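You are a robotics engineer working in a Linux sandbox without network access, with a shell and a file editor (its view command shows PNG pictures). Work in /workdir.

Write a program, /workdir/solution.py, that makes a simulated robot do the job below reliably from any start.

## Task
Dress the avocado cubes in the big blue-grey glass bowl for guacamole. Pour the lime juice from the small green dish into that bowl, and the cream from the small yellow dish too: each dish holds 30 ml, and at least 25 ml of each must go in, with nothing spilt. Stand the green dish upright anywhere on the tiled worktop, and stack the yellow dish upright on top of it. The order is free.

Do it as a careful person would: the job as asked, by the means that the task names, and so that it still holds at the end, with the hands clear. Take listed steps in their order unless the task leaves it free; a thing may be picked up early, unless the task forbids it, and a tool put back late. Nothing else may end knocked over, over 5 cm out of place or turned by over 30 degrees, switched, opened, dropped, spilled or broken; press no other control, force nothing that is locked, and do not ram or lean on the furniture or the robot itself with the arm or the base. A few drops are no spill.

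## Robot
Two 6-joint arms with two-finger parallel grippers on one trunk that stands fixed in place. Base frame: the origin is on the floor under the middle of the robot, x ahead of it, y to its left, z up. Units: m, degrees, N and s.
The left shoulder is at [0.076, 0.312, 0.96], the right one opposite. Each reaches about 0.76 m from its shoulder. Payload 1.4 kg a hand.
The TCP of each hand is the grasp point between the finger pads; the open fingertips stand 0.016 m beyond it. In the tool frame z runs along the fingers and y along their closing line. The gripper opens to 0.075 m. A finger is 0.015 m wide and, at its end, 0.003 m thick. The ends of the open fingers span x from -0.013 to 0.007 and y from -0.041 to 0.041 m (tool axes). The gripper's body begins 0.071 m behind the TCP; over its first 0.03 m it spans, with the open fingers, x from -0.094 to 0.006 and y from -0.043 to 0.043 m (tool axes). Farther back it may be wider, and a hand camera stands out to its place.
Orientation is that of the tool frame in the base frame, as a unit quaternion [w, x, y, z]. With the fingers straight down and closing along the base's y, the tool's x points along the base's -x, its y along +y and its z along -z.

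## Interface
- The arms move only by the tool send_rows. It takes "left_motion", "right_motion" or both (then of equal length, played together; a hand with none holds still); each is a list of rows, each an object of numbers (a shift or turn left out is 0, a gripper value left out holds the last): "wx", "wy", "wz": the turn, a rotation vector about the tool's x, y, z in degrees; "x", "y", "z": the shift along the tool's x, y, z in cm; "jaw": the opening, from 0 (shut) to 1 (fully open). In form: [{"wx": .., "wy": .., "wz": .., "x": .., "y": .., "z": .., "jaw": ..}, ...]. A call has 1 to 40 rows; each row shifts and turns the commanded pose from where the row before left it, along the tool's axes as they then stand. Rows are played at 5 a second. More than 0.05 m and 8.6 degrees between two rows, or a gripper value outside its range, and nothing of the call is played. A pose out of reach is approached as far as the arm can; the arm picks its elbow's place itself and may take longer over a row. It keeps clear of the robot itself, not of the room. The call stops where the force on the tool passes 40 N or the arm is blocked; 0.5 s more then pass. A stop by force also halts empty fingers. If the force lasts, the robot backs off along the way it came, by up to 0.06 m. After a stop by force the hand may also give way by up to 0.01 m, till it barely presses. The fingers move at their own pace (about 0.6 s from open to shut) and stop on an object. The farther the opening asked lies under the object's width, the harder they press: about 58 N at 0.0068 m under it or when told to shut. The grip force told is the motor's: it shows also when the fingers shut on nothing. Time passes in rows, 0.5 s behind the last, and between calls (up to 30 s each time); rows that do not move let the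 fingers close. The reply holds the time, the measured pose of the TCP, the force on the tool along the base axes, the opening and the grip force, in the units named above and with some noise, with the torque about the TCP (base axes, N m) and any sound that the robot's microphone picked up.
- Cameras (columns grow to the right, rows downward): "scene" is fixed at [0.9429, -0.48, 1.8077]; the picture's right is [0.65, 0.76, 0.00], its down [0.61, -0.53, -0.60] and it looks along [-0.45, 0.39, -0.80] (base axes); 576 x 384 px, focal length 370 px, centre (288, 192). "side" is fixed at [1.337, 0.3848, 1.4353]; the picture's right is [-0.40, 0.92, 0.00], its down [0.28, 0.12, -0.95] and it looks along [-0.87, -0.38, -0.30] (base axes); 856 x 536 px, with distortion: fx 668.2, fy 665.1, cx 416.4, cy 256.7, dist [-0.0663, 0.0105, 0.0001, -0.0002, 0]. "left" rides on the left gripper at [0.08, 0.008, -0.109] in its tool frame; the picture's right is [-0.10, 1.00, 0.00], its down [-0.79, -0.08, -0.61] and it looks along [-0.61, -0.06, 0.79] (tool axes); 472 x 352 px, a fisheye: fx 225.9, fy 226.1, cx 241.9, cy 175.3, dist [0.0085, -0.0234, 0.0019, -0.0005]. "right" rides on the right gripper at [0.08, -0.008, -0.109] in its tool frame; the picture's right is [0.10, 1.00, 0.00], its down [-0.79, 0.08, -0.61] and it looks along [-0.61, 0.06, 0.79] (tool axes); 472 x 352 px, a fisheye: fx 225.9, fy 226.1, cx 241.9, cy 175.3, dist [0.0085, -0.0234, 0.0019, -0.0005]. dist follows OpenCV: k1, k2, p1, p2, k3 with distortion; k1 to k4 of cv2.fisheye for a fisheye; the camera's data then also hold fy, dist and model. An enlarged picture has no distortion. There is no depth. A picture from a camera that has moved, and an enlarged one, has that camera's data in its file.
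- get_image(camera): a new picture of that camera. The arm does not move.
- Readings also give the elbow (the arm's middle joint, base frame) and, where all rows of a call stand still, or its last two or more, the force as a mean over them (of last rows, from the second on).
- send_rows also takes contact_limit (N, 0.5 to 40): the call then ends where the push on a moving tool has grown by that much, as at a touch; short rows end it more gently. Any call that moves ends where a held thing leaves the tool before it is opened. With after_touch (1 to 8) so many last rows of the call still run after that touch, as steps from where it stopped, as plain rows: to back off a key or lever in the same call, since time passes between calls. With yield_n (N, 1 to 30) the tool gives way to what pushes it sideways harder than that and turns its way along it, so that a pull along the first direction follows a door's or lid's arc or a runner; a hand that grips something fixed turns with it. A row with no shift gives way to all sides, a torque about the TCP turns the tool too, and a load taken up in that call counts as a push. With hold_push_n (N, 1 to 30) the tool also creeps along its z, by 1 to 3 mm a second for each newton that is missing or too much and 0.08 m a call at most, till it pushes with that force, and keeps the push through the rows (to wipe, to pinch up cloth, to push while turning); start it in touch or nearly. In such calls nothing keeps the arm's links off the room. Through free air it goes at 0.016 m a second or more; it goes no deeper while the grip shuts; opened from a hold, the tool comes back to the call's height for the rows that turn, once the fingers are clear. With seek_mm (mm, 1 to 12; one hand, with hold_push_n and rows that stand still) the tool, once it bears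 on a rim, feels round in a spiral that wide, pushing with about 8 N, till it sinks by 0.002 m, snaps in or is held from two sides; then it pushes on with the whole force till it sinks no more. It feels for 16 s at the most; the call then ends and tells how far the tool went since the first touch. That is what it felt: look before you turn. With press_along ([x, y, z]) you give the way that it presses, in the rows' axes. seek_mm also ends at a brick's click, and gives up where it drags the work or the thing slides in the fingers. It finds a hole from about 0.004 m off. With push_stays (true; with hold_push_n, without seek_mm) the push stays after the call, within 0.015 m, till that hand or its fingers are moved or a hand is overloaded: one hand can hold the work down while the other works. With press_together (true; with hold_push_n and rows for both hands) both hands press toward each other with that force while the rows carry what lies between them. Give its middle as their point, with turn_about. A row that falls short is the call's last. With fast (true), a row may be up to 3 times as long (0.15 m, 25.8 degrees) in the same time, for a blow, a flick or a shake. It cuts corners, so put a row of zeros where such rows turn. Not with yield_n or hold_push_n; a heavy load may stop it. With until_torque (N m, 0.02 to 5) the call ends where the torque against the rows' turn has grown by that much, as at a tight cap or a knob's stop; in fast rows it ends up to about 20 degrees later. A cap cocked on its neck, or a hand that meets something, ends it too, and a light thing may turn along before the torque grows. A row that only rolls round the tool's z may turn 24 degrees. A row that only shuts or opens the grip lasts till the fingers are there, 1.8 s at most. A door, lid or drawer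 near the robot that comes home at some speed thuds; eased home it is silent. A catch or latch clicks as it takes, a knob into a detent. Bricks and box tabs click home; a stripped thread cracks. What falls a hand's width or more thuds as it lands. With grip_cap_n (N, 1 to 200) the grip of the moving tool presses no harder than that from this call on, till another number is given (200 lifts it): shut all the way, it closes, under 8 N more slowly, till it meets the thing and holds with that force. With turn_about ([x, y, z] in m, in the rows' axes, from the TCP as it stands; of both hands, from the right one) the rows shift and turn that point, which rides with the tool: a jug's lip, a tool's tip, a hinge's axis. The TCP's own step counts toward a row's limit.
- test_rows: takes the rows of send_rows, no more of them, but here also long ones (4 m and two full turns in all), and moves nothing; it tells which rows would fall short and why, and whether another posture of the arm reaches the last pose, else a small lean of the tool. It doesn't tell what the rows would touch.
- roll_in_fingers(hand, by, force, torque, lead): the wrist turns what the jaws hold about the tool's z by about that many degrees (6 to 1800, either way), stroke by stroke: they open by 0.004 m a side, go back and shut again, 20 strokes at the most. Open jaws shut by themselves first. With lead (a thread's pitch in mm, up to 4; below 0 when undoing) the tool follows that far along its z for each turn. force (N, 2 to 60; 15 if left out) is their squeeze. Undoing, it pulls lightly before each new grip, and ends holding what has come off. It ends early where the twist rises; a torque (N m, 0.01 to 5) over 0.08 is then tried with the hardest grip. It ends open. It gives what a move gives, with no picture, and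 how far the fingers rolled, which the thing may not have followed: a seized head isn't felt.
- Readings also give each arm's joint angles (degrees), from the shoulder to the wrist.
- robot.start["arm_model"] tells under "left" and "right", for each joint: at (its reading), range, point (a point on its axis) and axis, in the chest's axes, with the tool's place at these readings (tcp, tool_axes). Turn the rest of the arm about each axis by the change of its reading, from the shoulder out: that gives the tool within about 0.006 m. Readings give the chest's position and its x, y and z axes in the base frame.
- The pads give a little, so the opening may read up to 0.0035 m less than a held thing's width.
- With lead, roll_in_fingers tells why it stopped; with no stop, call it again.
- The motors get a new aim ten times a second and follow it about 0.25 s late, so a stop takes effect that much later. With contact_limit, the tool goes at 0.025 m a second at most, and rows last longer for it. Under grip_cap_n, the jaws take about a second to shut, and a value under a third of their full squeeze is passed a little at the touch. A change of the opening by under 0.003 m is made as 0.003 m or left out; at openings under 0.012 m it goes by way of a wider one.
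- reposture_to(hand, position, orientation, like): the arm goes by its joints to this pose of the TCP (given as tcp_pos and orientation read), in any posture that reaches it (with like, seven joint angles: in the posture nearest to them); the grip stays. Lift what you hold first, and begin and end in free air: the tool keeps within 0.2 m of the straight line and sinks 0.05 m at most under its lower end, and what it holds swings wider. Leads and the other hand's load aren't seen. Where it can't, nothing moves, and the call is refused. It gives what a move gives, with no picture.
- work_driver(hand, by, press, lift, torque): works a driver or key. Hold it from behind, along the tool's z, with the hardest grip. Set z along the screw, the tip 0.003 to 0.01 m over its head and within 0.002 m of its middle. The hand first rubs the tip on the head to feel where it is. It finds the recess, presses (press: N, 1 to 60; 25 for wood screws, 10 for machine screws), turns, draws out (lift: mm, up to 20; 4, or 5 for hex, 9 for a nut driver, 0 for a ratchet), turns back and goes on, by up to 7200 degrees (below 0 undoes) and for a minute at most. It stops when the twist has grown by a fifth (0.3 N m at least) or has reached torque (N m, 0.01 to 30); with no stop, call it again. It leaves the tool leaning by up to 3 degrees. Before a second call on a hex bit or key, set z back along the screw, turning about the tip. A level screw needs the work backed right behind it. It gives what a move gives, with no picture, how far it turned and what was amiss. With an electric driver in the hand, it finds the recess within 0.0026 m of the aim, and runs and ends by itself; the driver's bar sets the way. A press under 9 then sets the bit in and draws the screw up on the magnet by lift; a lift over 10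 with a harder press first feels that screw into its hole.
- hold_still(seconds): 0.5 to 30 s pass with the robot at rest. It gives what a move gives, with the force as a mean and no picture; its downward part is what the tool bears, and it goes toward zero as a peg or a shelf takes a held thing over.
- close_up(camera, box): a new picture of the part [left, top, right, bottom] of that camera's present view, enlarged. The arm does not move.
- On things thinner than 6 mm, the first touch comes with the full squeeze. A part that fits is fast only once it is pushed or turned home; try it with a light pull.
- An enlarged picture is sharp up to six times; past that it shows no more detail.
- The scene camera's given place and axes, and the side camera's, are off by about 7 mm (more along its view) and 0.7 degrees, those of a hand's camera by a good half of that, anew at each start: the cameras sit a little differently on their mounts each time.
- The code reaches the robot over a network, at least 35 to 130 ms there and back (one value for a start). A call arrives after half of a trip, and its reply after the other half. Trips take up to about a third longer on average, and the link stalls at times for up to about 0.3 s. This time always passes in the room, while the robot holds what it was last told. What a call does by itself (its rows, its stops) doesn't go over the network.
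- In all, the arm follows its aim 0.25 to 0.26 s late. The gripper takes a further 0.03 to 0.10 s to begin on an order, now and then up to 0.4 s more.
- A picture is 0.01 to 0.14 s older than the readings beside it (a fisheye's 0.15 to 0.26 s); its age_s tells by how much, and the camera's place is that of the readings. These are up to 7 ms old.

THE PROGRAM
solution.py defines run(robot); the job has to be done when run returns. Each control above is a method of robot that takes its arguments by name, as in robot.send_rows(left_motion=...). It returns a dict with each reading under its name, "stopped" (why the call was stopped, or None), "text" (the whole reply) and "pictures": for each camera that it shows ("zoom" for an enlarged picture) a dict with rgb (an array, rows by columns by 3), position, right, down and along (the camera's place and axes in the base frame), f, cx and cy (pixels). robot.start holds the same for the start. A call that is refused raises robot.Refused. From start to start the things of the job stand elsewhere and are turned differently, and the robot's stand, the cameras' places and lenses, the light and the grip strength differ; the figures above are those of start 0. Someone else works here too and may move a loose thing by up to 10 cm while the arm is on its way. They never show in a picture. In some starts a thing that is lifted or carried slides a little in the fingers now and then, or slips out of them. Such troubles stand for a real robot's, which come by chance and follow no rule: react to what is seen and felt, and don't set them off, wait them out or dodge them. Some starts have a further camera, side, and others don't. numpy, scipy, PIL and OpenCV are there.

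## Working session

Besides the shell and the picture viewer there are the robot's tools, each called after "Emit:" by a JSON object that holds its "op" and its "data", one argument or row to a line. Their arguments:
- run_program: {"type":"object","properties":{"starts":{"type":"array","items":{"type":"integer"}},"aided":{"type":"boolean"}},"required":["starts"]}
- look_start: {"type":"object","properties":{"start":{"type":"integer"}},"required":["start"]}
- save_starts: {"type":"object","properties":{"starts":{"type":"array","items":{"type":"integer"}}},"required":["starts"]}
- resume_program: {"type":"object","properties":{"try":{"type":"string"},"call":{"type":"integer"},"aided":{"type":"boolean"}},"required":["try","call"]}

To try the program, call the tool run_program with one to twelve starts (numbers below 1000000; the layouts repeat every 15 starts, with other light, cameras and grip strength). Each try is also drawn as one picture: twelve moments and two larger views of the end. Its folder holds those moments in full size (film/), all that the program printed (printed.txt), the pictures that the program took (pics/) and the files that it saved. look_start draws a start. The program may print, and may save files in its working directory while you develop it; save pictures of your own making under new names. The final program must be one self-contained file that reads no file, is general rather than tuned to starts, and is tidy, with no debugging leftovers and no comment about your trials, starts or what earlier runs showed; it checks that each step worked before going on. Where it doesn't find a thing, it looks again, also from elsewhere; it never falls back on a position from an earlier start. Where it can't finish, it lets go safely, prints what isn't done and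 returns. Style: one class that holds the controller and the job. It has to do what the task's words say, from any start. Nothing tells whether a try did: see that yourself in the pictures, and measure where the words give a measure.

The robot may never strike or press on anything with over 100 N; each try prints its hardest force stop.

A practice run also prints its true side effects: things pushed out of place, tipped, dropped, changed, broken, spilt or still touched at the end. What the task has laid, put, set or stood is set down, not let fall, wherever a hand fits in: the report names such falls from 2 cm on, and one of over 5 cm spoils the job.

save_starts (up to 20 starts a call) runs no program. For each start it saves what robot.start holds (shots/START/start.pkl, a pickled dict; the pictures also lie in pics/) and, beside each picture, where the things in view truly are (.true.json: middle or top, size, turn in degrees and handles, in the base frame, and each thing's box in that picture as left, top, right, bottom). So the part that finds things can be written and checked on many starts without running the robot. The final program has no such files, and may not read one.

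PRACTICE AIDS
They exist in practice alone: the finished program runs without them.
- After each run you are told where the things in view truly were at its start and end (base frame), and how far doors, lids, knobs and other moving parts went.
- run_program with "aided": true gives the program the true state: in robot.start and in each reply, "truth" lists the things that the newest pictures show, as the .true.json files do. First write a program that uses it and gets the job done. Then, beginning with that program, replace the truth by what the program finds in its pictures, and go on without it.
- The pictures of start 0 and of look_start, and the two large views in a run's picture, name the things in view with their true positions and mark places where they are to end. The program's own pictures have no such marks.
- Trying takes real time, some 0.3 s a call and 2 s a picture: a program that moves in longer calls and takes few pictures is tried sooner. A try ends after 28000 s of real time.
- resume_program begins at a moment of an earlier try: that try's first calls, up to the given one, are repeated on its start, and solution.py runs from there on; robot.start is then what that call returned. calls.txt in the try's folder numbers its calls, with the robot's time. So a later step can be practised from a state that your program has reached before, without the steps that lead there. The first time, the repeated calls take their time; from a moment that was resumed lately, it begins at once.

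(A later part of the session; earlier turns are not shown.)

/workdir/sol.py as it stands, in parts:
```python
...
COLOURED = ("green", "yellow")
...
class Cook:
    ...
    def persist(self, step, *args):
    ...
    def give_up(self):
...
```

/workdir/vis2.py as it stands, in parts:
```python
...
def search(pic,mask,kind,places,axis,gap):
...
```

```bash
cd /workdir && wc -l sol.py && sed -n 1,420p sol.py
```

```text
818 sol.py
"""Pour the lime juice and the cream into the glass bowl, then stack the two dishes.

The right hand does it all. It pinches a dish by its side wall, leaning forward to reach it,
and its camera guides every step. Poses are 4 x 4 matrices; units are m and degrees.
"""
from collections import namedtuple

import numpy as np
from scipy import ndimage
from scipy.optimize import least_squares
from scipy.spatial.transform import Rotation

inv, norm = np.linalg.inv, np.linalg.norm
X, Y, UP = np.eye(3)

WORKTOP = 0.91
DISH_HEIGHT, DISH_RADIUS = 0.046, 0.0447
BOWL_HEIGHT, BOWL_RADIUS = 0.108, 0.1205
# A vessel's outline is a pile of discs about its middle: radius, bottom, top.
DISH = np.array([(0.041, -0.023, -0.02), (0.043, -0.021, 0.0145), (DISH_RADIUS, 0.0145, 0.021)])
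BOWL = np.array([(r, z, z + 0.01) for r, z in zip(
    (0.06, 0.076, 0.086, 0.095, 0.1, 0.105, 0.108, 0.111, 0.113, 0.115),
    np.arange(-0.054, 0.04, 0.01))] + [(BOWL_RADIUS, 0.046, 0.053)])
GLAZE = 0.0425, 0.0227                  # radius and height at which a dish's colour ends
# Doubt: by how many pixels the outline may be off. Least: the area that has to show, in radii squared.
Vessel = namedtuple("Vessel", "shape height radius doubt least")
VESSELS = {"green": Vessel(DISH, DISH_HEIGHT, DISH_RADIUS, 0.7, 0.8),
           "bowl": Vessel(BOWL, BOWL_HEIGHT, BOWL_RADIUS, 2.5, 0.8),
           "yellow": Vessel(DISH, DISH_HEIGHT, DISH_RADIUS, 0.7, 0.8),
           "white": Vessel(DISH, DISH_HEIGHT, DISH_RADIUS, 5.0, 2.0)}
COLOURED = ("green", "yellow")

# Balls that fill the hand with its jaws ajar and its camera: x, y, z, radius in the tool frame.
HAND = np.array([(x, side * y, z, r) for side in (-1, 1) for x, y, z, r in (
    (0.002, 0.017, 0.013, 0.004), (-0.001, 0.017, -0.002, 0.007), (-0.002, 0.02, -0.02, 0.01),
    (-0.005, 0.026, -0.045, 0.013), (-0.007, 0.032, -0.075, 0.016), (-0.045, 0.032, -0.075, 0.016),
    (-0.08, 0.032, -0.075, 0.016))] + [(-0.044, 0, -0.12, 0.035), (-0.044, 0, -0.17, 0.045),
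                                       (0.045, -0.004, -0.11, 0.01), (0.08, -0.008, -0.109, 0.015)])
FINGERTIPS = np.array([(0.007, -0.039, 0.016), (0.007, 0.039, 0.016)])
AJAR = 0.44
HANGING = np.array([0.0, 30, 90, 60, 90, 0])        # joint angles with the tool straight down
STIFFNESS = np.array([1.4, 1.4, 1.4, 0.17, 0.17, 0.17])     # N m a degree
FULL_WEIGHT, EMPTY_WEIGHT = 1.9, 1.6                # N
CREEP = 0.004                                       # how far the soft arm spreads as it sets a dish down

LOOKOUTS = ((0.37, -0.3, 1.14, 0, 50), (0.36, -0.48, 1.13, 20, 48), (0.38, -0.14, 1.16, -15, 45),
            (0.45, -0.3, 1.2, 0, 45), (0.36, -0.3, 1.16, 35, 45))   # x, y, z, heading, lean
APPROACH = ((0.035, 0.06), (0.012, 0.03), (0.0, 0.0))   # how far behind and above the grasp
SIGHT = 0.75                            # how far off a vessel is still recognised
POUR_ANGLES, EMPTY_ANGLE = (110, 104, 99), 95
TRIES = 6


class Setback(Exception):
    """A step did not work."""


def unit(v):
    return v / norm(v, axis=-1, keepdims=True)


def ramp(v, zero, one):
    return np.clip((v - zero) / (one - zero), 0, 1)


def grid(*values):
    """Every combination of the values, one to a row."""
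    return np.stack(np.meshgrid(*values, indexing="ij"), -1).reshape(-1, len(values))


def turn(axis, degrees=1.0):
    vector = np.radians(degrees)[..., None] * np.asarray(axis, float)
    return Rotation.from_rotvec(vector.reshape(-1, 3)).as_matrix().reshape(vector.shape + (3,))


def turn_vector(pose):
    return np.degrees(Rotation.from_matrix(pose[:3, :3]).as_rotvec())


def frame(axes, origin):
    pose = np.zeros(np.broadcast_shapes(np.shape(axes)[:-2], np.shape(origin)[:-1]) + (4, 4))
    pose[..., :3, :3], pose[..., :3, 3], pose[..., 3, 3] = axes, origin, 1
    return pose


def carry(poses, points):
    """Points of a frame, as seen from outside it."""
    return points @ np.swapaxes(poses[..., :3, :3], -1, -2) + poses[..., None, :3, 3]


def leaning(lean):
    return turn(Y, -np.asarray(lean)) @ np.diag([-1.0, 1, -1])


def between(start, end, step, angle):
    """Poses on the straight way from start to end, at most step and angle apart."""
    shift, twist = (end - start)[:3, 3], turn_vector(inv(start) @ end)
    count = int(max(norm(shift) / step, norm(twist) / angle)) + 1
    share = np.arange(1, count + 1) / count
    return frame(start[:3, :3] @ turn(twist, share), start[:3, 3] + share[:, None] * shift)


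def inside(kind, state, rays, whole=False):
    """The angle by which each ray lies inside a vessel's outline, or that of its coloured wall.

    The state is the vessel's offset from the eye, followed by its axis.
    """
    offset, axis = state[:3], unit(state[3:])
    rise = rays @ axis
    flat = np.sqrt(np.maximum(1 - rise ** 2, 1e-9))
    ahead = (rays @ offset - rise * (offset @ axis)) / flat ** 2
    miss = np.abs(rays @ np.cross(offset, axis)) / flat
    level = (ahead * rise - offset @ axis) * flat

    def climb(radius):
        return np.sqrt(np.maximum(radius ** 2 - miss ** 2, 0)) * rise

    depth = np.max([np.minimum(r - miss, np.abs(climb(r)) + np.minimum(level - low * flat, high * flat - level))
                    for r, low, high in VESSELS[kind].shape], 0)
    if kind in COLOURED and not whole:
        depth = np.minimum(depth, GLAZE[1] * flat - level + climb(GLAZE[0]))
    distance = rays @ offset
    return np.where(distance > 0, depth / np.maximum(distance, 0.02), -1)


class Cook:
    def __init__(self, robot):
        self.robot = robot
        self.reply = robot.start
        self.load_arm_model(robot.start)
        self.load_camera_model(robot.start["pictures"]["right"])
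        self.goal = self.aim = self.reading()   # where the hand should read, and what is commanded
        self.trim = np.zeros(6)                 # joint offsets that make up for friction
        self.misread = np.zeros(3)              # the hand's true roll, pitch and height against its reading
        self.places = {}                        # the middle of each vessel that stands
        self.spots = []                         # where a dish could stand on bare tiles
        self.held = None
        self.origin = None                      # where the held dish was picked up
        self.hold = np.eye(4)                   # the held dish in the tool frame
        self.weight = 0.0
        self.poured = set()

    # ---------------------------------------------------------------- the job

    def run(self):
        try:
            self.persist(self.get_ready)
            self.persist(self.serve, "green")
            self.persist(self.serve, "yellow")
            print("Done: both dishes are poured, and the yellow one stands on the green one.")
        except Setback:
            self.give_up()

    def persist(self, step, *args):
        for _ in range(TRIES):
            try:
                return step(*args)
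            except Setback as trouble:
                print("Setback:", trouble)
                self.recover()
        raise Setback

    def get_ready(self):
        pose = self.wanted()
        self.line(frame(pose[:3, :3], np.maximum(pose[:3, 3], [-1, -1, WORKTOP + 0.1])), step=0.025)
        self.line(self.lookout(0), step=0.03, jaw=1.0)
        self.calibrate_camera()

    def serve(self, kind):
        """Empty a dish into the bowl and stand it where it belongs."""
        self.survey(*{kind, "bowl", "green"} - {self.held})
        if not self.held:
            if self.finished(kind):
                return
            self.pick(kind)
        if kind not in self.poured:
            self.pour()
        if kind == "green":
            self.stand_on_worktop()
        else:
            self.stack()
        self.survey(kind, "green")
        if not self.finished(kind):
            raise Setback(f"the {kind} dish does not stand where it should")

    def finished(self, kind):
        if kind == "green" or kind not in self.poured:
            return kind in self.poured
        gap = self.places["yellow"] - self.places["green"]
        return gap[2] > DISH_HEIGHT / 2 and norm(gap[:2]) < 0.012

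    def pick(self, kind):
        for _ in range(4):
            side, heading, lean, cost = self.plan_grasp(kind, self.places)
            if cost > 100:
                raise Setback(f"there is no way to take hold of the {kind} dish")
            place = self.places[kind]
            self.travel(self.grasp_pose(place, side, heading, lean, *APPROACH[0]), jaw=AJAR)
            self.settle(0.005)
            self.expect(kind)
            if norm(self.places[kind] - place) < 0.025:
                break
        side, heading, lean, _ = self.plan_grasp(kind, self.places, near=(side, heading))
        for back, up in APPROACH[1:]:
            self.home_in(kind, lambda place: self.grasp_pose(place, side, heading, lean, back, up))
        self.hold = inv(self.where()) @ frame(turn(UP, heading), self.places[kind])
        self.grip(0.0)
        self.held = kind
        self.origin = np.r_[self.places.pop(kind)[:2], WORKTOP + DISH_HEIGHT / 2]
        self.check_hold()
        self.weight = EMPTY_WEIGHT if kind in self.poured else FULL_WEIGHT
        self.rise(0.02, 0.06)
        self.look()

    def home_in(self, kind, target):
        """Bring the hand to target(place), looking anew at the vessel after each move."""
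        for _ in range(4):
            place = self.places[kind]
            self.line(target(place), step=0.008)
            self.settle(0.003)
            self.expect(kind)
            if norm(self.places[kind] - place) > 0.02:
                raise Setback(f"the {kind} dish has moved")
            miss = norm((target(self.places[kind]) - self.where())[:3, 3])
            if miss < 0.004:
                return
        if miss > 0.008:
            raise Setback(f"the hand does not come to its place at the {kind} dish")

    def pour(self):
        for _ in range(4):
            place = self.places["bowl"]
            self.travel(self.way_to_pour()[0])
            self.expect("bowl")
            if norm(self.places["bowl"] - place) < 0.025:
                break
        else:
            raise Setback("the bowl is not under the dish")
        way = self.way_to_pour()
        self.line(way[0])
        self.settle(0.006)
        try:
            self.follow(way)
            self.settle(0.006)
            self.robot.hold_still(seconds=5)
            self.look([self.held])
            if (self.where() @ self.hold)[2, 2] < np.cos(np.radians(EMPTY_ANGLE)):
                self.poured.add(self.held)
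                self.weight = EMPTY_WEIGHT
        finally:
            if self.held:
                reached = np.argmin(norm(way - self.where(), axis=(1, 2)))
                self.follow(way[reached::-1])
        if self.held not in self.poured:
            raise Setback("the dish was not tipped far enough to empty it")

    def way_to_pour(self):
        way, cost = self.plan_pour()
        if cost > 100:
            self.stand_on_worktop()
            raise Setback("the dish cannot be tipped over the bowl with this hold")
        return way

    def stand_on_worktop(self):
        for _ in range(4):
            spot, heading = self.plan_spot()
            self.travel(self.raised(self.holding(spot, heading), 0.03, 0.07))
            self.look()
            heading, cost = self.plan_heading(spot)
            if cost < 30:
                break
        else:
            raise Setback(f"there is no room for the {self.held} dish")
        self.line(self.holding(spot + 0.02 * UP, heading), step=0.008)
        self.settle(0.003)
        self.look()
        self.set_down(spot, heading)

    def stack(self):
        def on_top(green):
            return green + DISH_HEIGHT * UP - CREEP * self.outward(green)

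        for _ in range(4):
            place = on_top(self.places["green"])
            heading, cost = self.plan_heading(place, "green")
            if cost > 100:
                self.stand_on_worktop()
                raise Setback("the top of the green dish cannot be reached with this hold")
            self.travel(self.raised(self.holding(place, heading), 0.035, 0.04))
            self.settle(0.005)
            self.expect("green")
            if norm((self.places["green"] - place)[:2]) < 0.025:
                break
        self.home_in("green", lambda green: self.holding(on_top(green) + 0.014 * UP, heading))
        self.set_down(on_top(self.places["green"]), heading)

    def set_down(self, place, heading):
        """Lower the dish until what lies under it bears it, let go and rise."""
        pose = self.holding(place - 0.002 * UP, heading)
        self.line(pose, step=0.003)
        for self.weight in np.linspace(self.weight, 0, 4)[1:]:
            self.follow([pose])
        for _ in range(8):
            height = self.where()[2, 3]
            pose[2, 3] -= 0.004
            self.line(pose, step=0.003)
            if height - self.where()[2, 3] < 0.0015:
                break
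        else:
            raise Setback("the dish finds nothing to stand on")
        self.let_go()
        self.rise(0.03, 0.06)

    def let_go(self):
        if self.held:
            self.places[self.held] = (self.where() @ self.hold)[:3, 3]
        self.held, self.weight, self.trim = None, 0.0, np.zeros(6)
        self.follow([self.where()])
        self.grip(AJAR)

    def recover(self):
        """Get the hand clear of whatever it was near."""
        try:
            if not self.held:
                self.let_go()
            if self.where()[2, 3] < WORKTOP + 0.13:
                self.rise(0.02, 0.05)
        except Setback as trouble:
            print("Setback:", trouble)
        self.misread = np.zeros(3)

    def give_up(self):
        try:
            if self.held:
                spot, heading = self.plan_spot()
                self.travel(self.holding(spot + 0.05 * UP, heading))
                self.set_down(spot, heading)
            self.travel(self.lookout(0))
        except Setback as trouble:
            print("Setback:", trouble)
        left = [f"pouring the {kind} dish" for kind in COLOURED if kind not in self.poured]
        print("Not done:", ", ".join(left + ["stacking the yellow dish on the green one"]))

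    # ---------------------------------------------------------------- planning

    def lookout(self, number):
        *place, heading, lean = LOOKOUTS[number]
        if self.held:
            return frame(turn(UP, heading) @ self.hold[:3, :3].T, np.array(place) - 0.03 * UP)
        return frame(turn(UP, heading) @ leaning(lean), place)

    def holding(self, place, heading):
        """The tool's pose that holds the dish upright at this place."""
        return frame(turn(UP, heading), place) @ inv(self.hold)

    @staticmethod
    def grasp_pose(place, side, heading, lean, back=0.0, up=0.0):
        """Jaws astride the dish's left (side 1) or right (-1) wall, their tips 22 mm under the rim."""
        tip = 0.016 * np.cos(np.radians(lean)) + 0.007 * np.sin(np.radians(lean))
        offset = np.stack(np.broadcast_arrays(0.002 - back, 0.039 * side, 0.001 + tip + up), -1)
        return frame(turn(UP, heading), place) @ frame(leaning(lean), offset)

    def cost(self, poses, places, wide=0.025, laden=False):
        """How near these tool poses come to the vessels, the worktop and the joints' ends.

        It is 0 with ample room, and over 100 where a pose will not do.
        """
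        balls = HAND
        if laden:
            rim = carry(self.hold, (turn(UP, np.arange(0, 360, 30)) @ [0.04, 0, -0.018]))
            balls = np.vstack([HAND, np.c_[rim, np.full(len(rim), 0.005)]])
        points = carry(poses, balls[:, :3])
        gaps = [(points[..., :len(HAND), 2] - HAND[:, 3] - WORKTOP).min(-1) * wide / 0.02]
        for kind, place in places.items():
            out = norm(points[..., :2] - place[:2], axis=-1) - VESSELS[kind].radius
            over = points[..., 2] - place[2] - VESSELS[kind].height / 2
            gap = np.where((out > 0) & (over > 0), np.hypot(out, over), np.maximum(out, over))
            gaps.append((gap - balls[:, 3]).min(-1))
        shares = [gap / wide for gap in gaps] + [self.joints(self.corrected(poses, -self.misread))[1] / 20]
        return sum(10 * np.maximum(1 - share, 0) ** 2 + 100 * (share < 0) for share in shares)

    def plan_grasp(self, kind, places, near=None):
        """The side, heading and lean of the best grasp, and its cost."""
        sides, headings = (-1, 1), np.arange(-70, 71, 5)
        if near:
            sides, headings = near[:1], near[1] + np.arange(-6, 7, 3)
        side, heading, lean = grid(sides, headings, np.arange(53, 64, 1.5)).T
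        others = {name: place for name, place in places.items() if name != kind}
        cost = np.max([self.cost(self.grasp_pose(places[kind], side, heading, lean, *stage), others)
                       for stage in APPROACH], 0)
        cost += 0.5 * (side > 0) + ((lean - 55) / 6) ** 2 + (heading / 45) ** 2
        best = np.argmin(cost)
        return side[best], heading[best], lean[best], cost[best]

    def plan_heading(self, place, base=None):
        """The best heading for setting the held dish down at a place, and its cost."""
        heading = np.arange(-70, 71, 5)
        others = {name: at for name, at in self.places.items() if name != base}
        cost = np.max([self.cost(self.holding(place + up * UP, heading), others, laden=True)
                       for up in (0, 0.05)], 0) + (heading / 45) ** 2
        return heading[np.argmin(cost)], cost.min()

    def plan_spot(self):
        """A bare spot for the held dish that leaves room to take hold of the yellow one."""
        options = []
        for spot in [self.origin, *self.spots]:
            heading, cost = self.plan_heading(spot)
            if cost < 100 and self.held == "green" and "yellow" in self.places:
                cost += self.plan_grasp("yellow", {**self.places, "green": spot})[3] / 2
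            room = min([norm((spot - at)[:2]) - VESSELS[name].radius - DISH_RADIUS
                        for name, at in self.places.items()] + [0.06])
            cost += 30 * (0.06 - room) + (norm(spot - self.origin) / 0.1) ** 2 + (max(spot[0] - 0.6, 0) / 0.05) ** 2
            options.append((cost, spot, heading))
        return min(options, key=lambda option: option[0])[1:]

    def plan_pour(self):
        """Tool poses that tip the held dish over the bowl, away from the fingers, and their cost."""
        side = -np.sign(self.hold[1, 3])
        bowl = self.places["bowl"]
        heading, skew, short, angle = grid(np.arange(-30, 81, 10), np.arange(-20, 31, 10),
```

```bash
cd /workdir && sed -n 420,830p sol.py
```

```text
        heading, skew, short, angle = grid(np.arange(-30, 81, 10), np.arange(-20, 31, 10),
                                           (0, 0.02, 0.04, 0.055), POUR_ANGLES).T
        hinge = turn(UP, heading + side * skew) @ X
        middle = (bowl + (BOWL_HEIGHT / 2 + 0.068) * UP - 0.02 * side * np.cross(hinge, UP)
                  - short[:, None] * self.outward(bowl))

        def way(share, pick=slice(None)):
            tipped = turn(hinge[pick], side * share * angle[pick]) @ turn(UP, heading[pick])
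            return frame(tipped, middle[pick]) @ inv(self.hold)

        cost = np.max([self.cost(way(share), self.places) for share in np.linspace(0, 1, 9)], 0)
        cost += (short / 0.04) ** 2 + (skew / 30) ** 2 + ((POUR_ANGLES[0] - angle) / 5) ** 2
        best = np.argmin(cost)
        return way(np.linspace(0, 1, 28), best), cost[best]

    def outward(self, place):
        return unit((place - self.pivots[0]) * [1, 1, 0])

    def raised(self, pose, back, up):
        return frame(pose[:3, :3], pose[:3, 3] - back * self.outward(pose[:3, 3]) + up * UP)

    # ---------------------------------------------------------------- seeing

    def load_camera_model(self, picture):
        self.focal = picture["f"]
        self.mount = inv(self.reading()) @ frame(
            np.transpose([picture["right"], picture["down"], picture["along"]]), picture["position"])
        rows, columns = np.indices(picture["rgb"].shape[:2]) + 0.5
        x = (columns - picture["cx"]) / self.focal
        y = (rows - picture["cy"]) / picture.get("fy", self.focal)
        angle, k = np.linspace(0, 1.2, 200), picture.get("dist", np.zeros(5))
        if picture.get("model") == "fisheye":
            radius = angle * np.polyval([*k[::-1], 1], angle ** 2)
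        else:
            radius = np.tan(angle) * np.polyval([k[4], k[1], k[0], 1], np.tan(angle) ** 2)
        off = np.hypot(x, y) + 1e-9
        angle = np.interp(off, np.maximum.accumulate(radius), angle)
        self.rays = np.stack([np.sin(angle) * x / off, np.sin(angle) * y / off, np.cos(angle)], -1)
        self.tile = None

    def photograph(self):
        self.reply = self.robot.hold_still(seconds=0.5)
        if self.held:
            self.check_hold()
        picture = self.robot.get_image(camera="right")["pictures"]["right"]
        return ndimage.gaussian_filter(picture["rgb"].astype(float), (0.7, 0.7, 0))

    def calibrate_camera(self):
        """Find the camera's true place on the hand from the open fingertips."""
        grey, rays = self.photograph().mean(-1), self.rays @ self.mount[:3, :3].T
        eye, across = self.mount[:3, 3], []
        for tip in FINGERTIPS:
            toward, root = unit(tip - eye), unit(tip - [0.01, 0, 0.022] - eye)
            near = rays @ unit(toward + root) > np.cos(0.16)
            blobs, count = ndimage.label(near & (grey < np.percentile(grey[near], (3, 80)).mean()))
            finger = rays[blobs == 1 + np.argmax(np.bincount(blobs.ravel(), minlength=2)[1:])]
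            if not count:
                return
            ray = unit(finger[np.argsort(finger @ (root - toward))[:4]].mean(0))
            across.append(np.eye(3) - np.outer(ray, ray))
        found = np.linalg.solve(sum(across), sum(m @ tip for m, tip in zip(across, FINGERTIPS)))
        if norm(found - eye) < 0.016:
            self.mount[:3, 3] = found

    def survey(self, *kinds):
        """Look over the worktop, from one place after another, until these vessels are seen."""
        missing = set(kinds)
        for number in range(len(LOOKOUTS)):
            self.travel(self.lookout(number))
            missing -= self.look(VESSELS, map_spots=not self.held)
            if not missing and (self.places.keys() | {self.held} >= VESSELS.keys() or number >= 2):
                return
        if missing:
            raise Setback("cannot find: " + ", ".join(sorted(missing)))

    def expect(self, kind):
        if kind not in self.look() and kind not in self.look():
            raise Setback(f"the {kind} vessel is not in sight")

    def look(self, kinds=("green", "bowl", "yellow"), map_spots=False):
        """Take a picture, update the hold and the places from it, and name the standing vessels seen."""
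        image = self.photograph()
        camera = self.where() @ self.mount
        eye, rays = camera[:3, 3], self.rays @ camera[:3, :3].T
        tints, clear = self.tints(image, eye, rays)
        found, bare = {}, tints["tile"]
        for kind in sorted(kinds, key=lambda name: (name != self.held, name == "white",
                                                    norm(self.places.get(name, 9) - eye))):
            # Through the glass anything may show, so only the tiles tell firmly against the bowl.
            weights = clear * np.where(tints["tile"] | (tints[kind] > 0.3) | (kind != "bowl"), 1, 0.4)
            fits = [self.fit_colour(kind, guess, rays, tints[kind], weights)
                    for guess in self.guesses(kind, tints[kind] * clear, eye, rays)]
            fits = [fit for fit in fits if fit[1] > 0.7 and self.plausible(kind, fit[0], eye)]
            if not fits:
                continue
            rough = max(fits, key=lambda fit: fit[1])[0]
            state, firmness = self.fit_edges(kind, rough, rays, image, clear)
            if self.plausible(kind, state, eye):
                found[kind] = state, firmness
                hidden = inside(kind, state, rays, whole=True) > -2 / self.focal
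                clear, bare = clear & ~hidden, bare | hidden & (kind == "green")
        if self.held:
            self.update_hold(found.pop(self.held, None), eye)
        self.level(found, eye)
        if map_spots:
            self.map_spots(bare)
        return set(found)

    def tints(self, image, eye, rays):
        """How much each pixel looks like each vessel and like the tiles, and which pixels count."""
        if self.tile is None:
            ground = eye + rays * ((WORKTOP - eye[2]) / np.minimum(rays[..., 2:], -1e-6))
            self.tile = np.median(image[norm(ground - [0.72, -0.4, WORKTOP], axis=-1) < 0.22], 0)
        r, g, b = np.moveaxis(image / self.tile, -1, 0)
        blue, green = (b - r) / (b + r + 0.1), (g - r) / (g + r + 0.1)
        cool = ndimage.gaussian_filter(np.maximum(blue, 1.5 * green), 0.8)
        tints = {"green": ramp(green, 0.08, 0.22),
                 "yellow": ramp(blue, -0.15, -0.45) * ramp(r, 0.15, 0.3) * ramp(green, -0.2, -0.12),
                 "white": ramp(blue, 0.04, 0.12) * ramp(r, 0.3, 0.45),
                 "bowl": ramp(cool, 0.02, 0.08) * ramp(r, 0.85, 0.65) * ramp(green, 0.25, 0.18),
                 "tile": (np.abs(blue) < 0.09) & (np.abs(green) < 0.05) & (r > 0.4)}
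        black, _ = ndimage.label(ndimage.gaussian_filter(np.max([r, g, b], 0), 1.5) < 0.09)
        corners = black[[0, 0, -1, -1], [0, -1, 0, -1]]
        return tints, ~ndimage.binary_dilation(np.isin(black, corners[corners > 0]), iterations=3) & ~self.fingers()

    def fingers(self):
        """The pixels that the fingers fill."""
        rays = self.rays @ self.mount[:3, :3].T
        _, y, z = np.moveaxis(self.mount[:3, 3] - rays * self.mount[0, 3] / np.minimum(rays[..., :1], -1e-6), -1, 0)
        out = np.abs(y) - self.reply["right_width"] / 2
        return (z < 0.029) & (out > -0.004) & (out < 0.013 - 0.33 * z)

    def guesses(self, kind, tint, eye, rays):
        """States to start a vessel's fit from: where it was last, and at the patches of its colour."""
        if kind == self.held:
            dish = self.where() @ self.hold
            return [np.r_[dish[:3, 3] - eye, dish[:3, 2]]]
        offsets = [self.places[kind] - eye] if kind in self.places else []
        patches, _ = ndimage.label(ndimage.binary_opening((tint > 0.5) & (rays[..., 2] < -0.03), iterations=2))
        sizes = np.bincount(patches.ravel())[1:]
        for patch in [i + 1 for i in np.argsort(-sizes)[:5] if sizes[i] > 60]:
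            ray = rays[patches == patch].mean(0)
            offset = ray * (WORKTOP + VESSELS[kind].height / 2 - eye[2]) / ray[2]
            offsets.append(offset + 0.034 * (kind in COLOURED) * unit(ray * [1, 1, 0]))
        return [np.r_[offset, UP] for offset in offsets if norm(offset) < SIGHT]

    def apparent_size(self, kind, state):
        """A vessel's radius in the picture, in pixels."""
        radius = np.hypot(VESSELS[kind].radius, VESSELS[kind].height / 2)
        return self.focal * np.arcsin(min(radius / norm(state[:3]), 0.9))

    def fit(self, kind, state, rays, shares, weights, blur, stiffness):
        """Shift and tilt a vessel until it covers these shares of the rays' pixels.

        Gives its state, and how each pixel's misfit changes with it.
        """
        def misfit(x):
            cover = 0.5 + 0.5 * np.tanh(inside(kind, x, rays) * self.focal / blur)
            return np.r_[(cover - shares) * weights, (x[3:] - state[3:]) * stiffness]

        best = least_squares(misfit, state, method="lm", x_scale=[0.002] * 3 + [0.03] * 3,
                             max_nfev=150, xtol=1e-3, ftol=1e-4)
        return np.r_[best.x[:3], unit(best.x[3:])], best.jac[:-3]

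    def fit_colour(self, kind, state, rays, tint, weights):
        """Move a vessel onto its colour. Gives its state and how well it matches, from 0 to 1."""
        def sample(reach, blur):
            size = self.apparent_size(kind, state)
            stride = max(1, round(size * blur / 60))
            some = np.s_[::stride, ::stride]
            near = rays[some] @ unit(state[:3]) > np.cos((reach * size + 3 * blur) / self.focal)
            near &= weights[some] > 0
            return rays[some][near], tint[some][near], weights[some][near] * stride, size, stride

        for blur in (4, 1.5):
            lines, colour, weight, size, _ = sample(1.1, blur)
            if colour.sum() < 30:
                return state, 0.0
            state, _ = self.fit(kind, state, lines, colour, weight, blur, 2 * size)
        lines, colour, weight, size, stride = sample(1.25, blur)
        covered, coloured = inside(kind, state, lines) > 0, colour > 0.5
        overlap = weight ** 2 @ (covered & coloured) / max(weight ** 2 @ (covered | coloured), 1)
        return state, overlap * min(1, np.sqrt(covered.sum() / VESSELS[kind].least) * stride / size)

    def fit_edges(self, kind, state, rays, image, counted):
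        """Set a vessel's outline where the colour just inside it gives way to the colour just outside.

        Gives its state, and a matrix that weighs how far a change of the state is at odds with the picture.
        """
        def colour_at(band):
            band = (band & counted)[..., None].astype(float)
            amount = ndimage.gaussian_filter(band, (4, 4, 0))
            return ndimage.gaussian_filter(image * band, (4, 4, 0)) / (amount + 1e-9), amount[..., 0] > 0.01

        image = image / self.tile
        image = image - 0.75 * image.mean(-1, keepdims=True)       # shadows count for less than hue
        for _ in range(3):
            depth = inside(kind, state, rays) * self.focal
            (own, has_own), (other, has_other) = (colour_at(np.abs(depth - at) < 1.5) for at in (3, -4))
            near = counted & has_own & has_other & (np.abs(depth) < 4)
            if near.sum() < 50:
                return state, np.zeros((6, 6))
            step = (own - other)[near]
            shares = np.clip(((image - other)[near] * step).sum(1) / (norm(step, axis=1) ** 2 + 1e-9), 0, 1)
            weights = ramp(norm(step, axis=1), 0.03, 0.25)
            state, slopes = self.fit(kind, state, rays[near], shares, weights, 1.3, 10)
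        doubt = 0.4 * VESSELS[kind].doubt * np.sqrt(self.apparent_size(kind, state))
        return state, np.linalg.qr(slopes, "r") / doubt

    def standing_height(self, kind, state, found):
        """The height of a vessel's middle, on the worktop or on the green dish."""
        stacked = kind == "yellow" and "green" in found and norm((state - found["green"][0])[:2]) < 0.06
        return WORKTOP + VESSELS[kind].height / 2 + DISH_HEIGHT * stacked

    def plausible(self, kind, state, eye):
        """Whether a vessel can be like this: in the fingers, or upright at the height of the worktop."""
        place, distance = eye + state[:3], norm(state[:3])
        if kind == self.held:
            return norm(place - self.where()[:3, 3]) < 0.07
        if kind == "white" and any(norm((place - at)[:2]) < VESSELS[name].radius + 0.025
                                   for name, at in self.places.items() if name != kind):
            return False
        high, slack = place[2] - WORKTOP - VESSELS[kind].height / 2, 0.015 + 0.12 * distance
        return (VESSELS[kind].radius + 0.025 < distance < SIGHT and state[5] > 0.975
                and -slack < high < slack + DISH_HEIGHT * (kind == "yellow"))

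    def update_hold(self, sighting, eye):
        if sighting is None:
            raise Setback(f"the {self.held} dish is not seen in the hand")
        pose, middle, axis = self.where(), eye + sighting[0][:3], sighting[0][3:]
        ahead = unit(np.cross(pose[:3, 1], axis))
        self.hold = inv(pose) @ frame(np.transpose([ahead, np.cross(axis, ahead), axis]), middle)

    def level(self, found, eye):
        """Find the vessels' places, and the hand's tilt and height at which they stand upright on the worktop."""
        if not found:
            return
        reading, pose = self.reading(), self.where()
        heights = [self.standing_height(kind, fit[0], found) for kind, fit in found.items()]

        def places(x):
            return np.c_[x[3:].reshape(-1, 2), heights]

        def misfit(x):
            as_seen = pose @ inv(self.corrected(reading, x[:3]))
            odds = np.array([firmness @ (np.r_[place - eye, as_seen[:3, 2]] - state)
                             for place, (state, firmness) in zip(carry(as_seen, places(x)), found.values())])
            odds /= (1 + (odds ** 2).sum(1, keepdims=True) / 4) ** 0.3
            return np.r_[(x[:3] - self.misread) / [2.5, 2.5, 0.008], x[:3] / [4, 4, 0.012], np.ravel(odds)]

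        first = np.r_[self.misread, np.ravel([(eye + fit[0][:3])[:2] for fit in found.values()])]
        best = least_squares(misfit, first, x_scale=[1, 1] + [0.003] * (len(first) - 2)).x
        self.misread = best[:3]
        self.places.update(zip(found, places(best)))

    def map_spots(self, bare):
        """Note the spots round which the picture shows nothing but tiles."""
        camera = self.where() @ self.mount
        rays = self.rays @ camera[:3, :3].T
        ground = camera[:3, 3] + rays * ((WORKTOP - camera[2, 3]) / np.minimum(rays[..., 2:], -1e-6))
        close = norm(ground - [0.6, -0.3, WORKTOP], axis=-1) < 0.45
        ground, bare, self.spots = ground[close], bare[close], []
        for spot in grid(np.arange(0.5, 0.71, 0.025), np.arange(-0.55, 0.01, 0.025), [WORKTOP]):
            away = norm(ground - spot, axis=1)
            if away.min() < 0.01 and bare[away < 0.068].mean() > 0.98:
                self.spots.append(spot + DISH_HEIGHT / 2 * UP)

    # ---------------------------------------------------------------- moving

    def load_arm_model(self, start):
        model, chest = start["arm_model"]["right"], np.array(start["chest position"])
        used = np.any(model["axis"], axis=1)
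        self.limits = np.array(model["range"])[used]
        self.rest, self.axes = np.array(model["at"])[used], unit(np.array(model["axis"])[used])
        self.pivots = np.array(model["point"])[used] + chest
        self.tool = frame(Rotation.from_matrix(np.transpose(model["tool_axes"])).as_matrix(), model["tcp"] + chest)
        self.tool, self.pivots, self.axes = self.forward(HANGING)
        self.rest = HANGING
        self.wrist = carry(inv(self.tool), np.array([[*self.pivots[5, :2], self.pivots[4, 2]]]))[0]

    def forward(self, angles):
        """The tool's pose at these joint angles, and each joint's place and axis."""
        pose, pivots, axes = np.eye(4), [], []
        for pivot, axis, angle in zip(self.pivots, self.axes, angles - self.rest):
            pivots.append(pose[:3, :3] @ pivot + pose[:3, 3])
            axes.append(pose[:3, :3] @ axis)
            rotation = turn(axis, angle)
            pose = pose @ frame(rotation, pivot - rotation @ pivot)
        return pose @ self.tool, np.array(pivots), np.array(axes)

    def joints(self, poses):
        """Joint angles for tool poses, and the least room to a joint's end (degrees) or to full stretch (mm)."""
        wrist = carry(poses, self.wrist[None])[..., 0, :] - self.pivots[0]
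        pan = np.arctan2(wrist[..., 1], wrist[..., 0])
        hand = turn(UP, -np.degrees(pan)) @ poses[..., :3, :3] @ self.tool[:3, :3].T
        pitch = np.arctan2(hand[..., 0, 2], hand[..., 2, 2])
        swing = np.arcsin(np.clip(hand[..., 1, 2], -1, 1))
        roll = -np.arctan2(hand[..., 1, 0], hand[..., 1, 1])
        # The links in the arm's plane, as complex numbers: height + i reach.
        chain = np.vstack([self.pivots[:4], carry(self.tool, self.wrist[None])])
        stub, upper, fore, neck = np.diff(chain[:, 2] + 1j * chain[:, 0])
        span = wrist[..., 2] + 1j * norm(wrist[..., :2], axis=-1) - stub - neck * np.exp(1j * pitch)
        cosine = (abs(span) ** 2 - abs(upper) ** 2 - abs(fore) ** 2) / (2 * abs(upper * fore))
        bend = np.arccos(np.clip(cosine, -1, 0.993)) - np.angle(fore / upper)
        lift = np.angle(span / (upper + fore * np.exp(1j * bend)))
        angles = HANGING + np.degrees(np.stack([pan, lift, bend, pitch - lift - bend, swing, roll], -1))
        middle = self.limits.mean(1)
        angles = (angles - middle + 180) % 360 - 180 + middle
        room = (self.limits[:, 1] - middle - np.abs(angles - middle)).min(-1)
        return angles, np.minimum(room, 1000 * (abs(upper) + abs(fore) - abs(span)))

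    def reading(self):
        w, x, y, z = self.reply["right_orientation"]
        return frame(Rotation.from_quat([x, y, z, w]).as_matrix(), self.reply["right_tcp_pos"])

    def corrected(self, poses, misread):
        """Tool poses rolled and pitched about the wrist, as seen from the shoulder, and raised."""
        wrist = carry(poses, self.wrist[None])[..., 0, :]
        out = self.outward(wrist)
        axes = turn(misread[0] * out + misread[1] * np.cross(UP, out)) @ poses[..., :3, :3]
        return frame(axes, wrist + misread[2] * UP - axes @ self.wrist)

    def where(self):
        return self.corrected(self.reading(), self.misread)

    def wanted(self):
        return self.corrected(self.goal, self.misread)

    def braced(self, pose):
        """The command that brings the soft arm to this pose under the dish's weight."""
        angles = self.joints(pose)[0]
        _, pivots, axes = self.forward(angles)
        torque = self.weight * np.cross(axes, (pose @ self.hold)[:3, 3] - pivots) @ UP
        angles = angles + torque / STIFFNESS + self.trim
        return self.forward(np.clip(angles, self.limits[:, 0] + 1, self.limits[:, 1] - 1))[0]

    def follow(self, poses, jaw=None):
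        rows = []
        for pose in poses:
            self.goal = self.corrected(pose, -self.misread)
            for aim in between(self.aim, self.braced(self.goal), 0.045, 8):
                step = inv(self.aim) @ aim
                rows.append(dict(zip(("x", "y", "z", "wx", "wy", "wz"),
                                     np.r_[100 * step[:3, 3], turn_vector(step)].tolist())))
                self.aim = aim
        if jaw is not None:
            rows[0]["jaw"] = jaw
        for first in range(0, len(rows), 40):
            try:
                self.reply = self.robot.send_rows(right_motion=rows[first:first + 40])
                trouble = self.reply["stopped"]
            except self.robot.Refused as refusal:
                trouble = str(refusal)
            if trouble or "out of reach" in self.reply["text"]:
                self.goal = self.aim = self.reading()
                self.trim = np.zeros(6)
            if self.held:
                self.check_hold()
            if trouble:
                raise Setback(f"the move was stopped: {trouble}")

    def line(self, pose, step=0.015, jaw=None):
        self.follow([*between(self.wanted(), pose, step, 250 * step), pose], jaw)

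    def rise(self, back, up):
        self.line(self.raised(self.wanted(), back, up), step=0.01)

    def travel(self, end, jaw=None):
        """Go up, across and down to a pose, by the way that keeps clearest of everything."""
        start, step = self.wanted(), 0.018 if self.held else 0.03
        top, ways = max(start[2, 3], end[2, 3]), []
        for first, last, up in grid((0, 0.03, 0.06, 0.1), (0, 0.03, 0.06, 0.1), (0, 0.03, 0.06, 0.1)):
            stops = [start, self.raised(start, first, top + up - start[2, 3]),
                     self.raised(end, last, top + up - end[2, 3]), end]
            ways.append(np.concatenate([between(a, b, step, 6) for a, b in zip(stops, stops[1:])]))
        costs = [self.cost(way, self.places, 0.04, bool(self.held)).sum() + len(way) / 2 for way in ways]
        self.trim = np.zeros(6)
        self.follow(ways[np.argmin(costs)], jaw)

    def settle(self, tolerance):
        """Lead the joints on until friction no longer keeps the hand from its goal."""
        for _ in range(4):
            if norm((self.goal - self.reading())[:3, 3]) < tolerance:
                return
            self.trim = np.clip(self.trim + 0.7 * (self.joints(self.goal)[0] - self.joints(self.reading())[0]), -5, 5)
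            self.follow([self.wanted()] * 2)

    def grip(self, jaw):
        self.follow([self.wanted()] * 5, jaw)

    def check_hold(self):
        if not 0.002 < self.reply["right_width"] < 0.02:
            kind, self.held, self.weight = self.held, None, 0.0
            self.places[kind] = np.r_[(self.where() @ self.hold)[:2, 3], WORKTOP + 1.5 * DISH_HEIGHT]
            raise Setback(f"the {kind} dish is not in the fingers")


def run(robot):
    Cook(robot).run()
```

```bash
cd /workdir && cp sol.py sol_v3.py && python - <<'E'
s=open('sol.py').read()
old='''        try:
            self.persist(self.get_ready)
            self.persist(self.serve, "green")
            self.persist(self.serve, "yellow")
            print("Done: both dishes are poured, and the yellow one stands on the green one.")
        except Setback:
            self.give_up()
'''
new='''        placings = {"green": "standing the green dish on the worktop",
                    "yellow": "stacking the yellow dish on the green one"}
        try:
            self.persist(self.get_ready)
            for kind in COLOURED:
                self.persist(self.serve, kind)
                del placings[kind]
            print("Done: both dishes are poured, and the yellow one stands on the green one.")
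        except Setback:
            self.give_up()
            pourings = [f"pouring the {kind} dish" for kind in COLOURED if kind not in self.poured]
            print("Not done:", ", ".join([*pourings, *placings.values()]))
'''
assert old in s
s=s.replace(old,new)
old2='''        left = [f"pouring the {kind} dish" for kind in COLOURED if kind not in self.poured]
        print("Not done:", ", ".join(left + ["stacking the yellow dish on the green one"]))
'''
assert old2 in s
s=s.replace(old2,'')
s=s.replace('''    def give_up(self):
        try:''','''    def give_up(self):
        """Stand what is held on the worktop and take the hand away."""
        try:''')
open('sol.py','w').write(s)
E
cp sol.py solution.py
python -m pyflakes solution.py 2>&1 | head; python - <<'E'
import ast,re,collections
s=open('/workdir/solution.py').read()
t=ast.parse(s)
names=[n.name for n in ast.walk(t) if isinstance(n,(ast.FunctionDef,ast.ClassDef))]
names+= [x.id for n in t.body if isinstance(n,ast.Assign) for tt in n.targets for x in ast.walk(tt) if isinstance(x,ast.Name)]
print([n for n in names if len(re.findall(r'\b'+n+r'\b',s))<2])
print([l for l in s.splitlines() if re.search(r'open\(|truth|pickle|debug|start \d',l)])
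print(max(len(l) for l in s.splitlines()))
E
```

```text
python3.13: No module named pyflakes
['__init__']
[]
118
```

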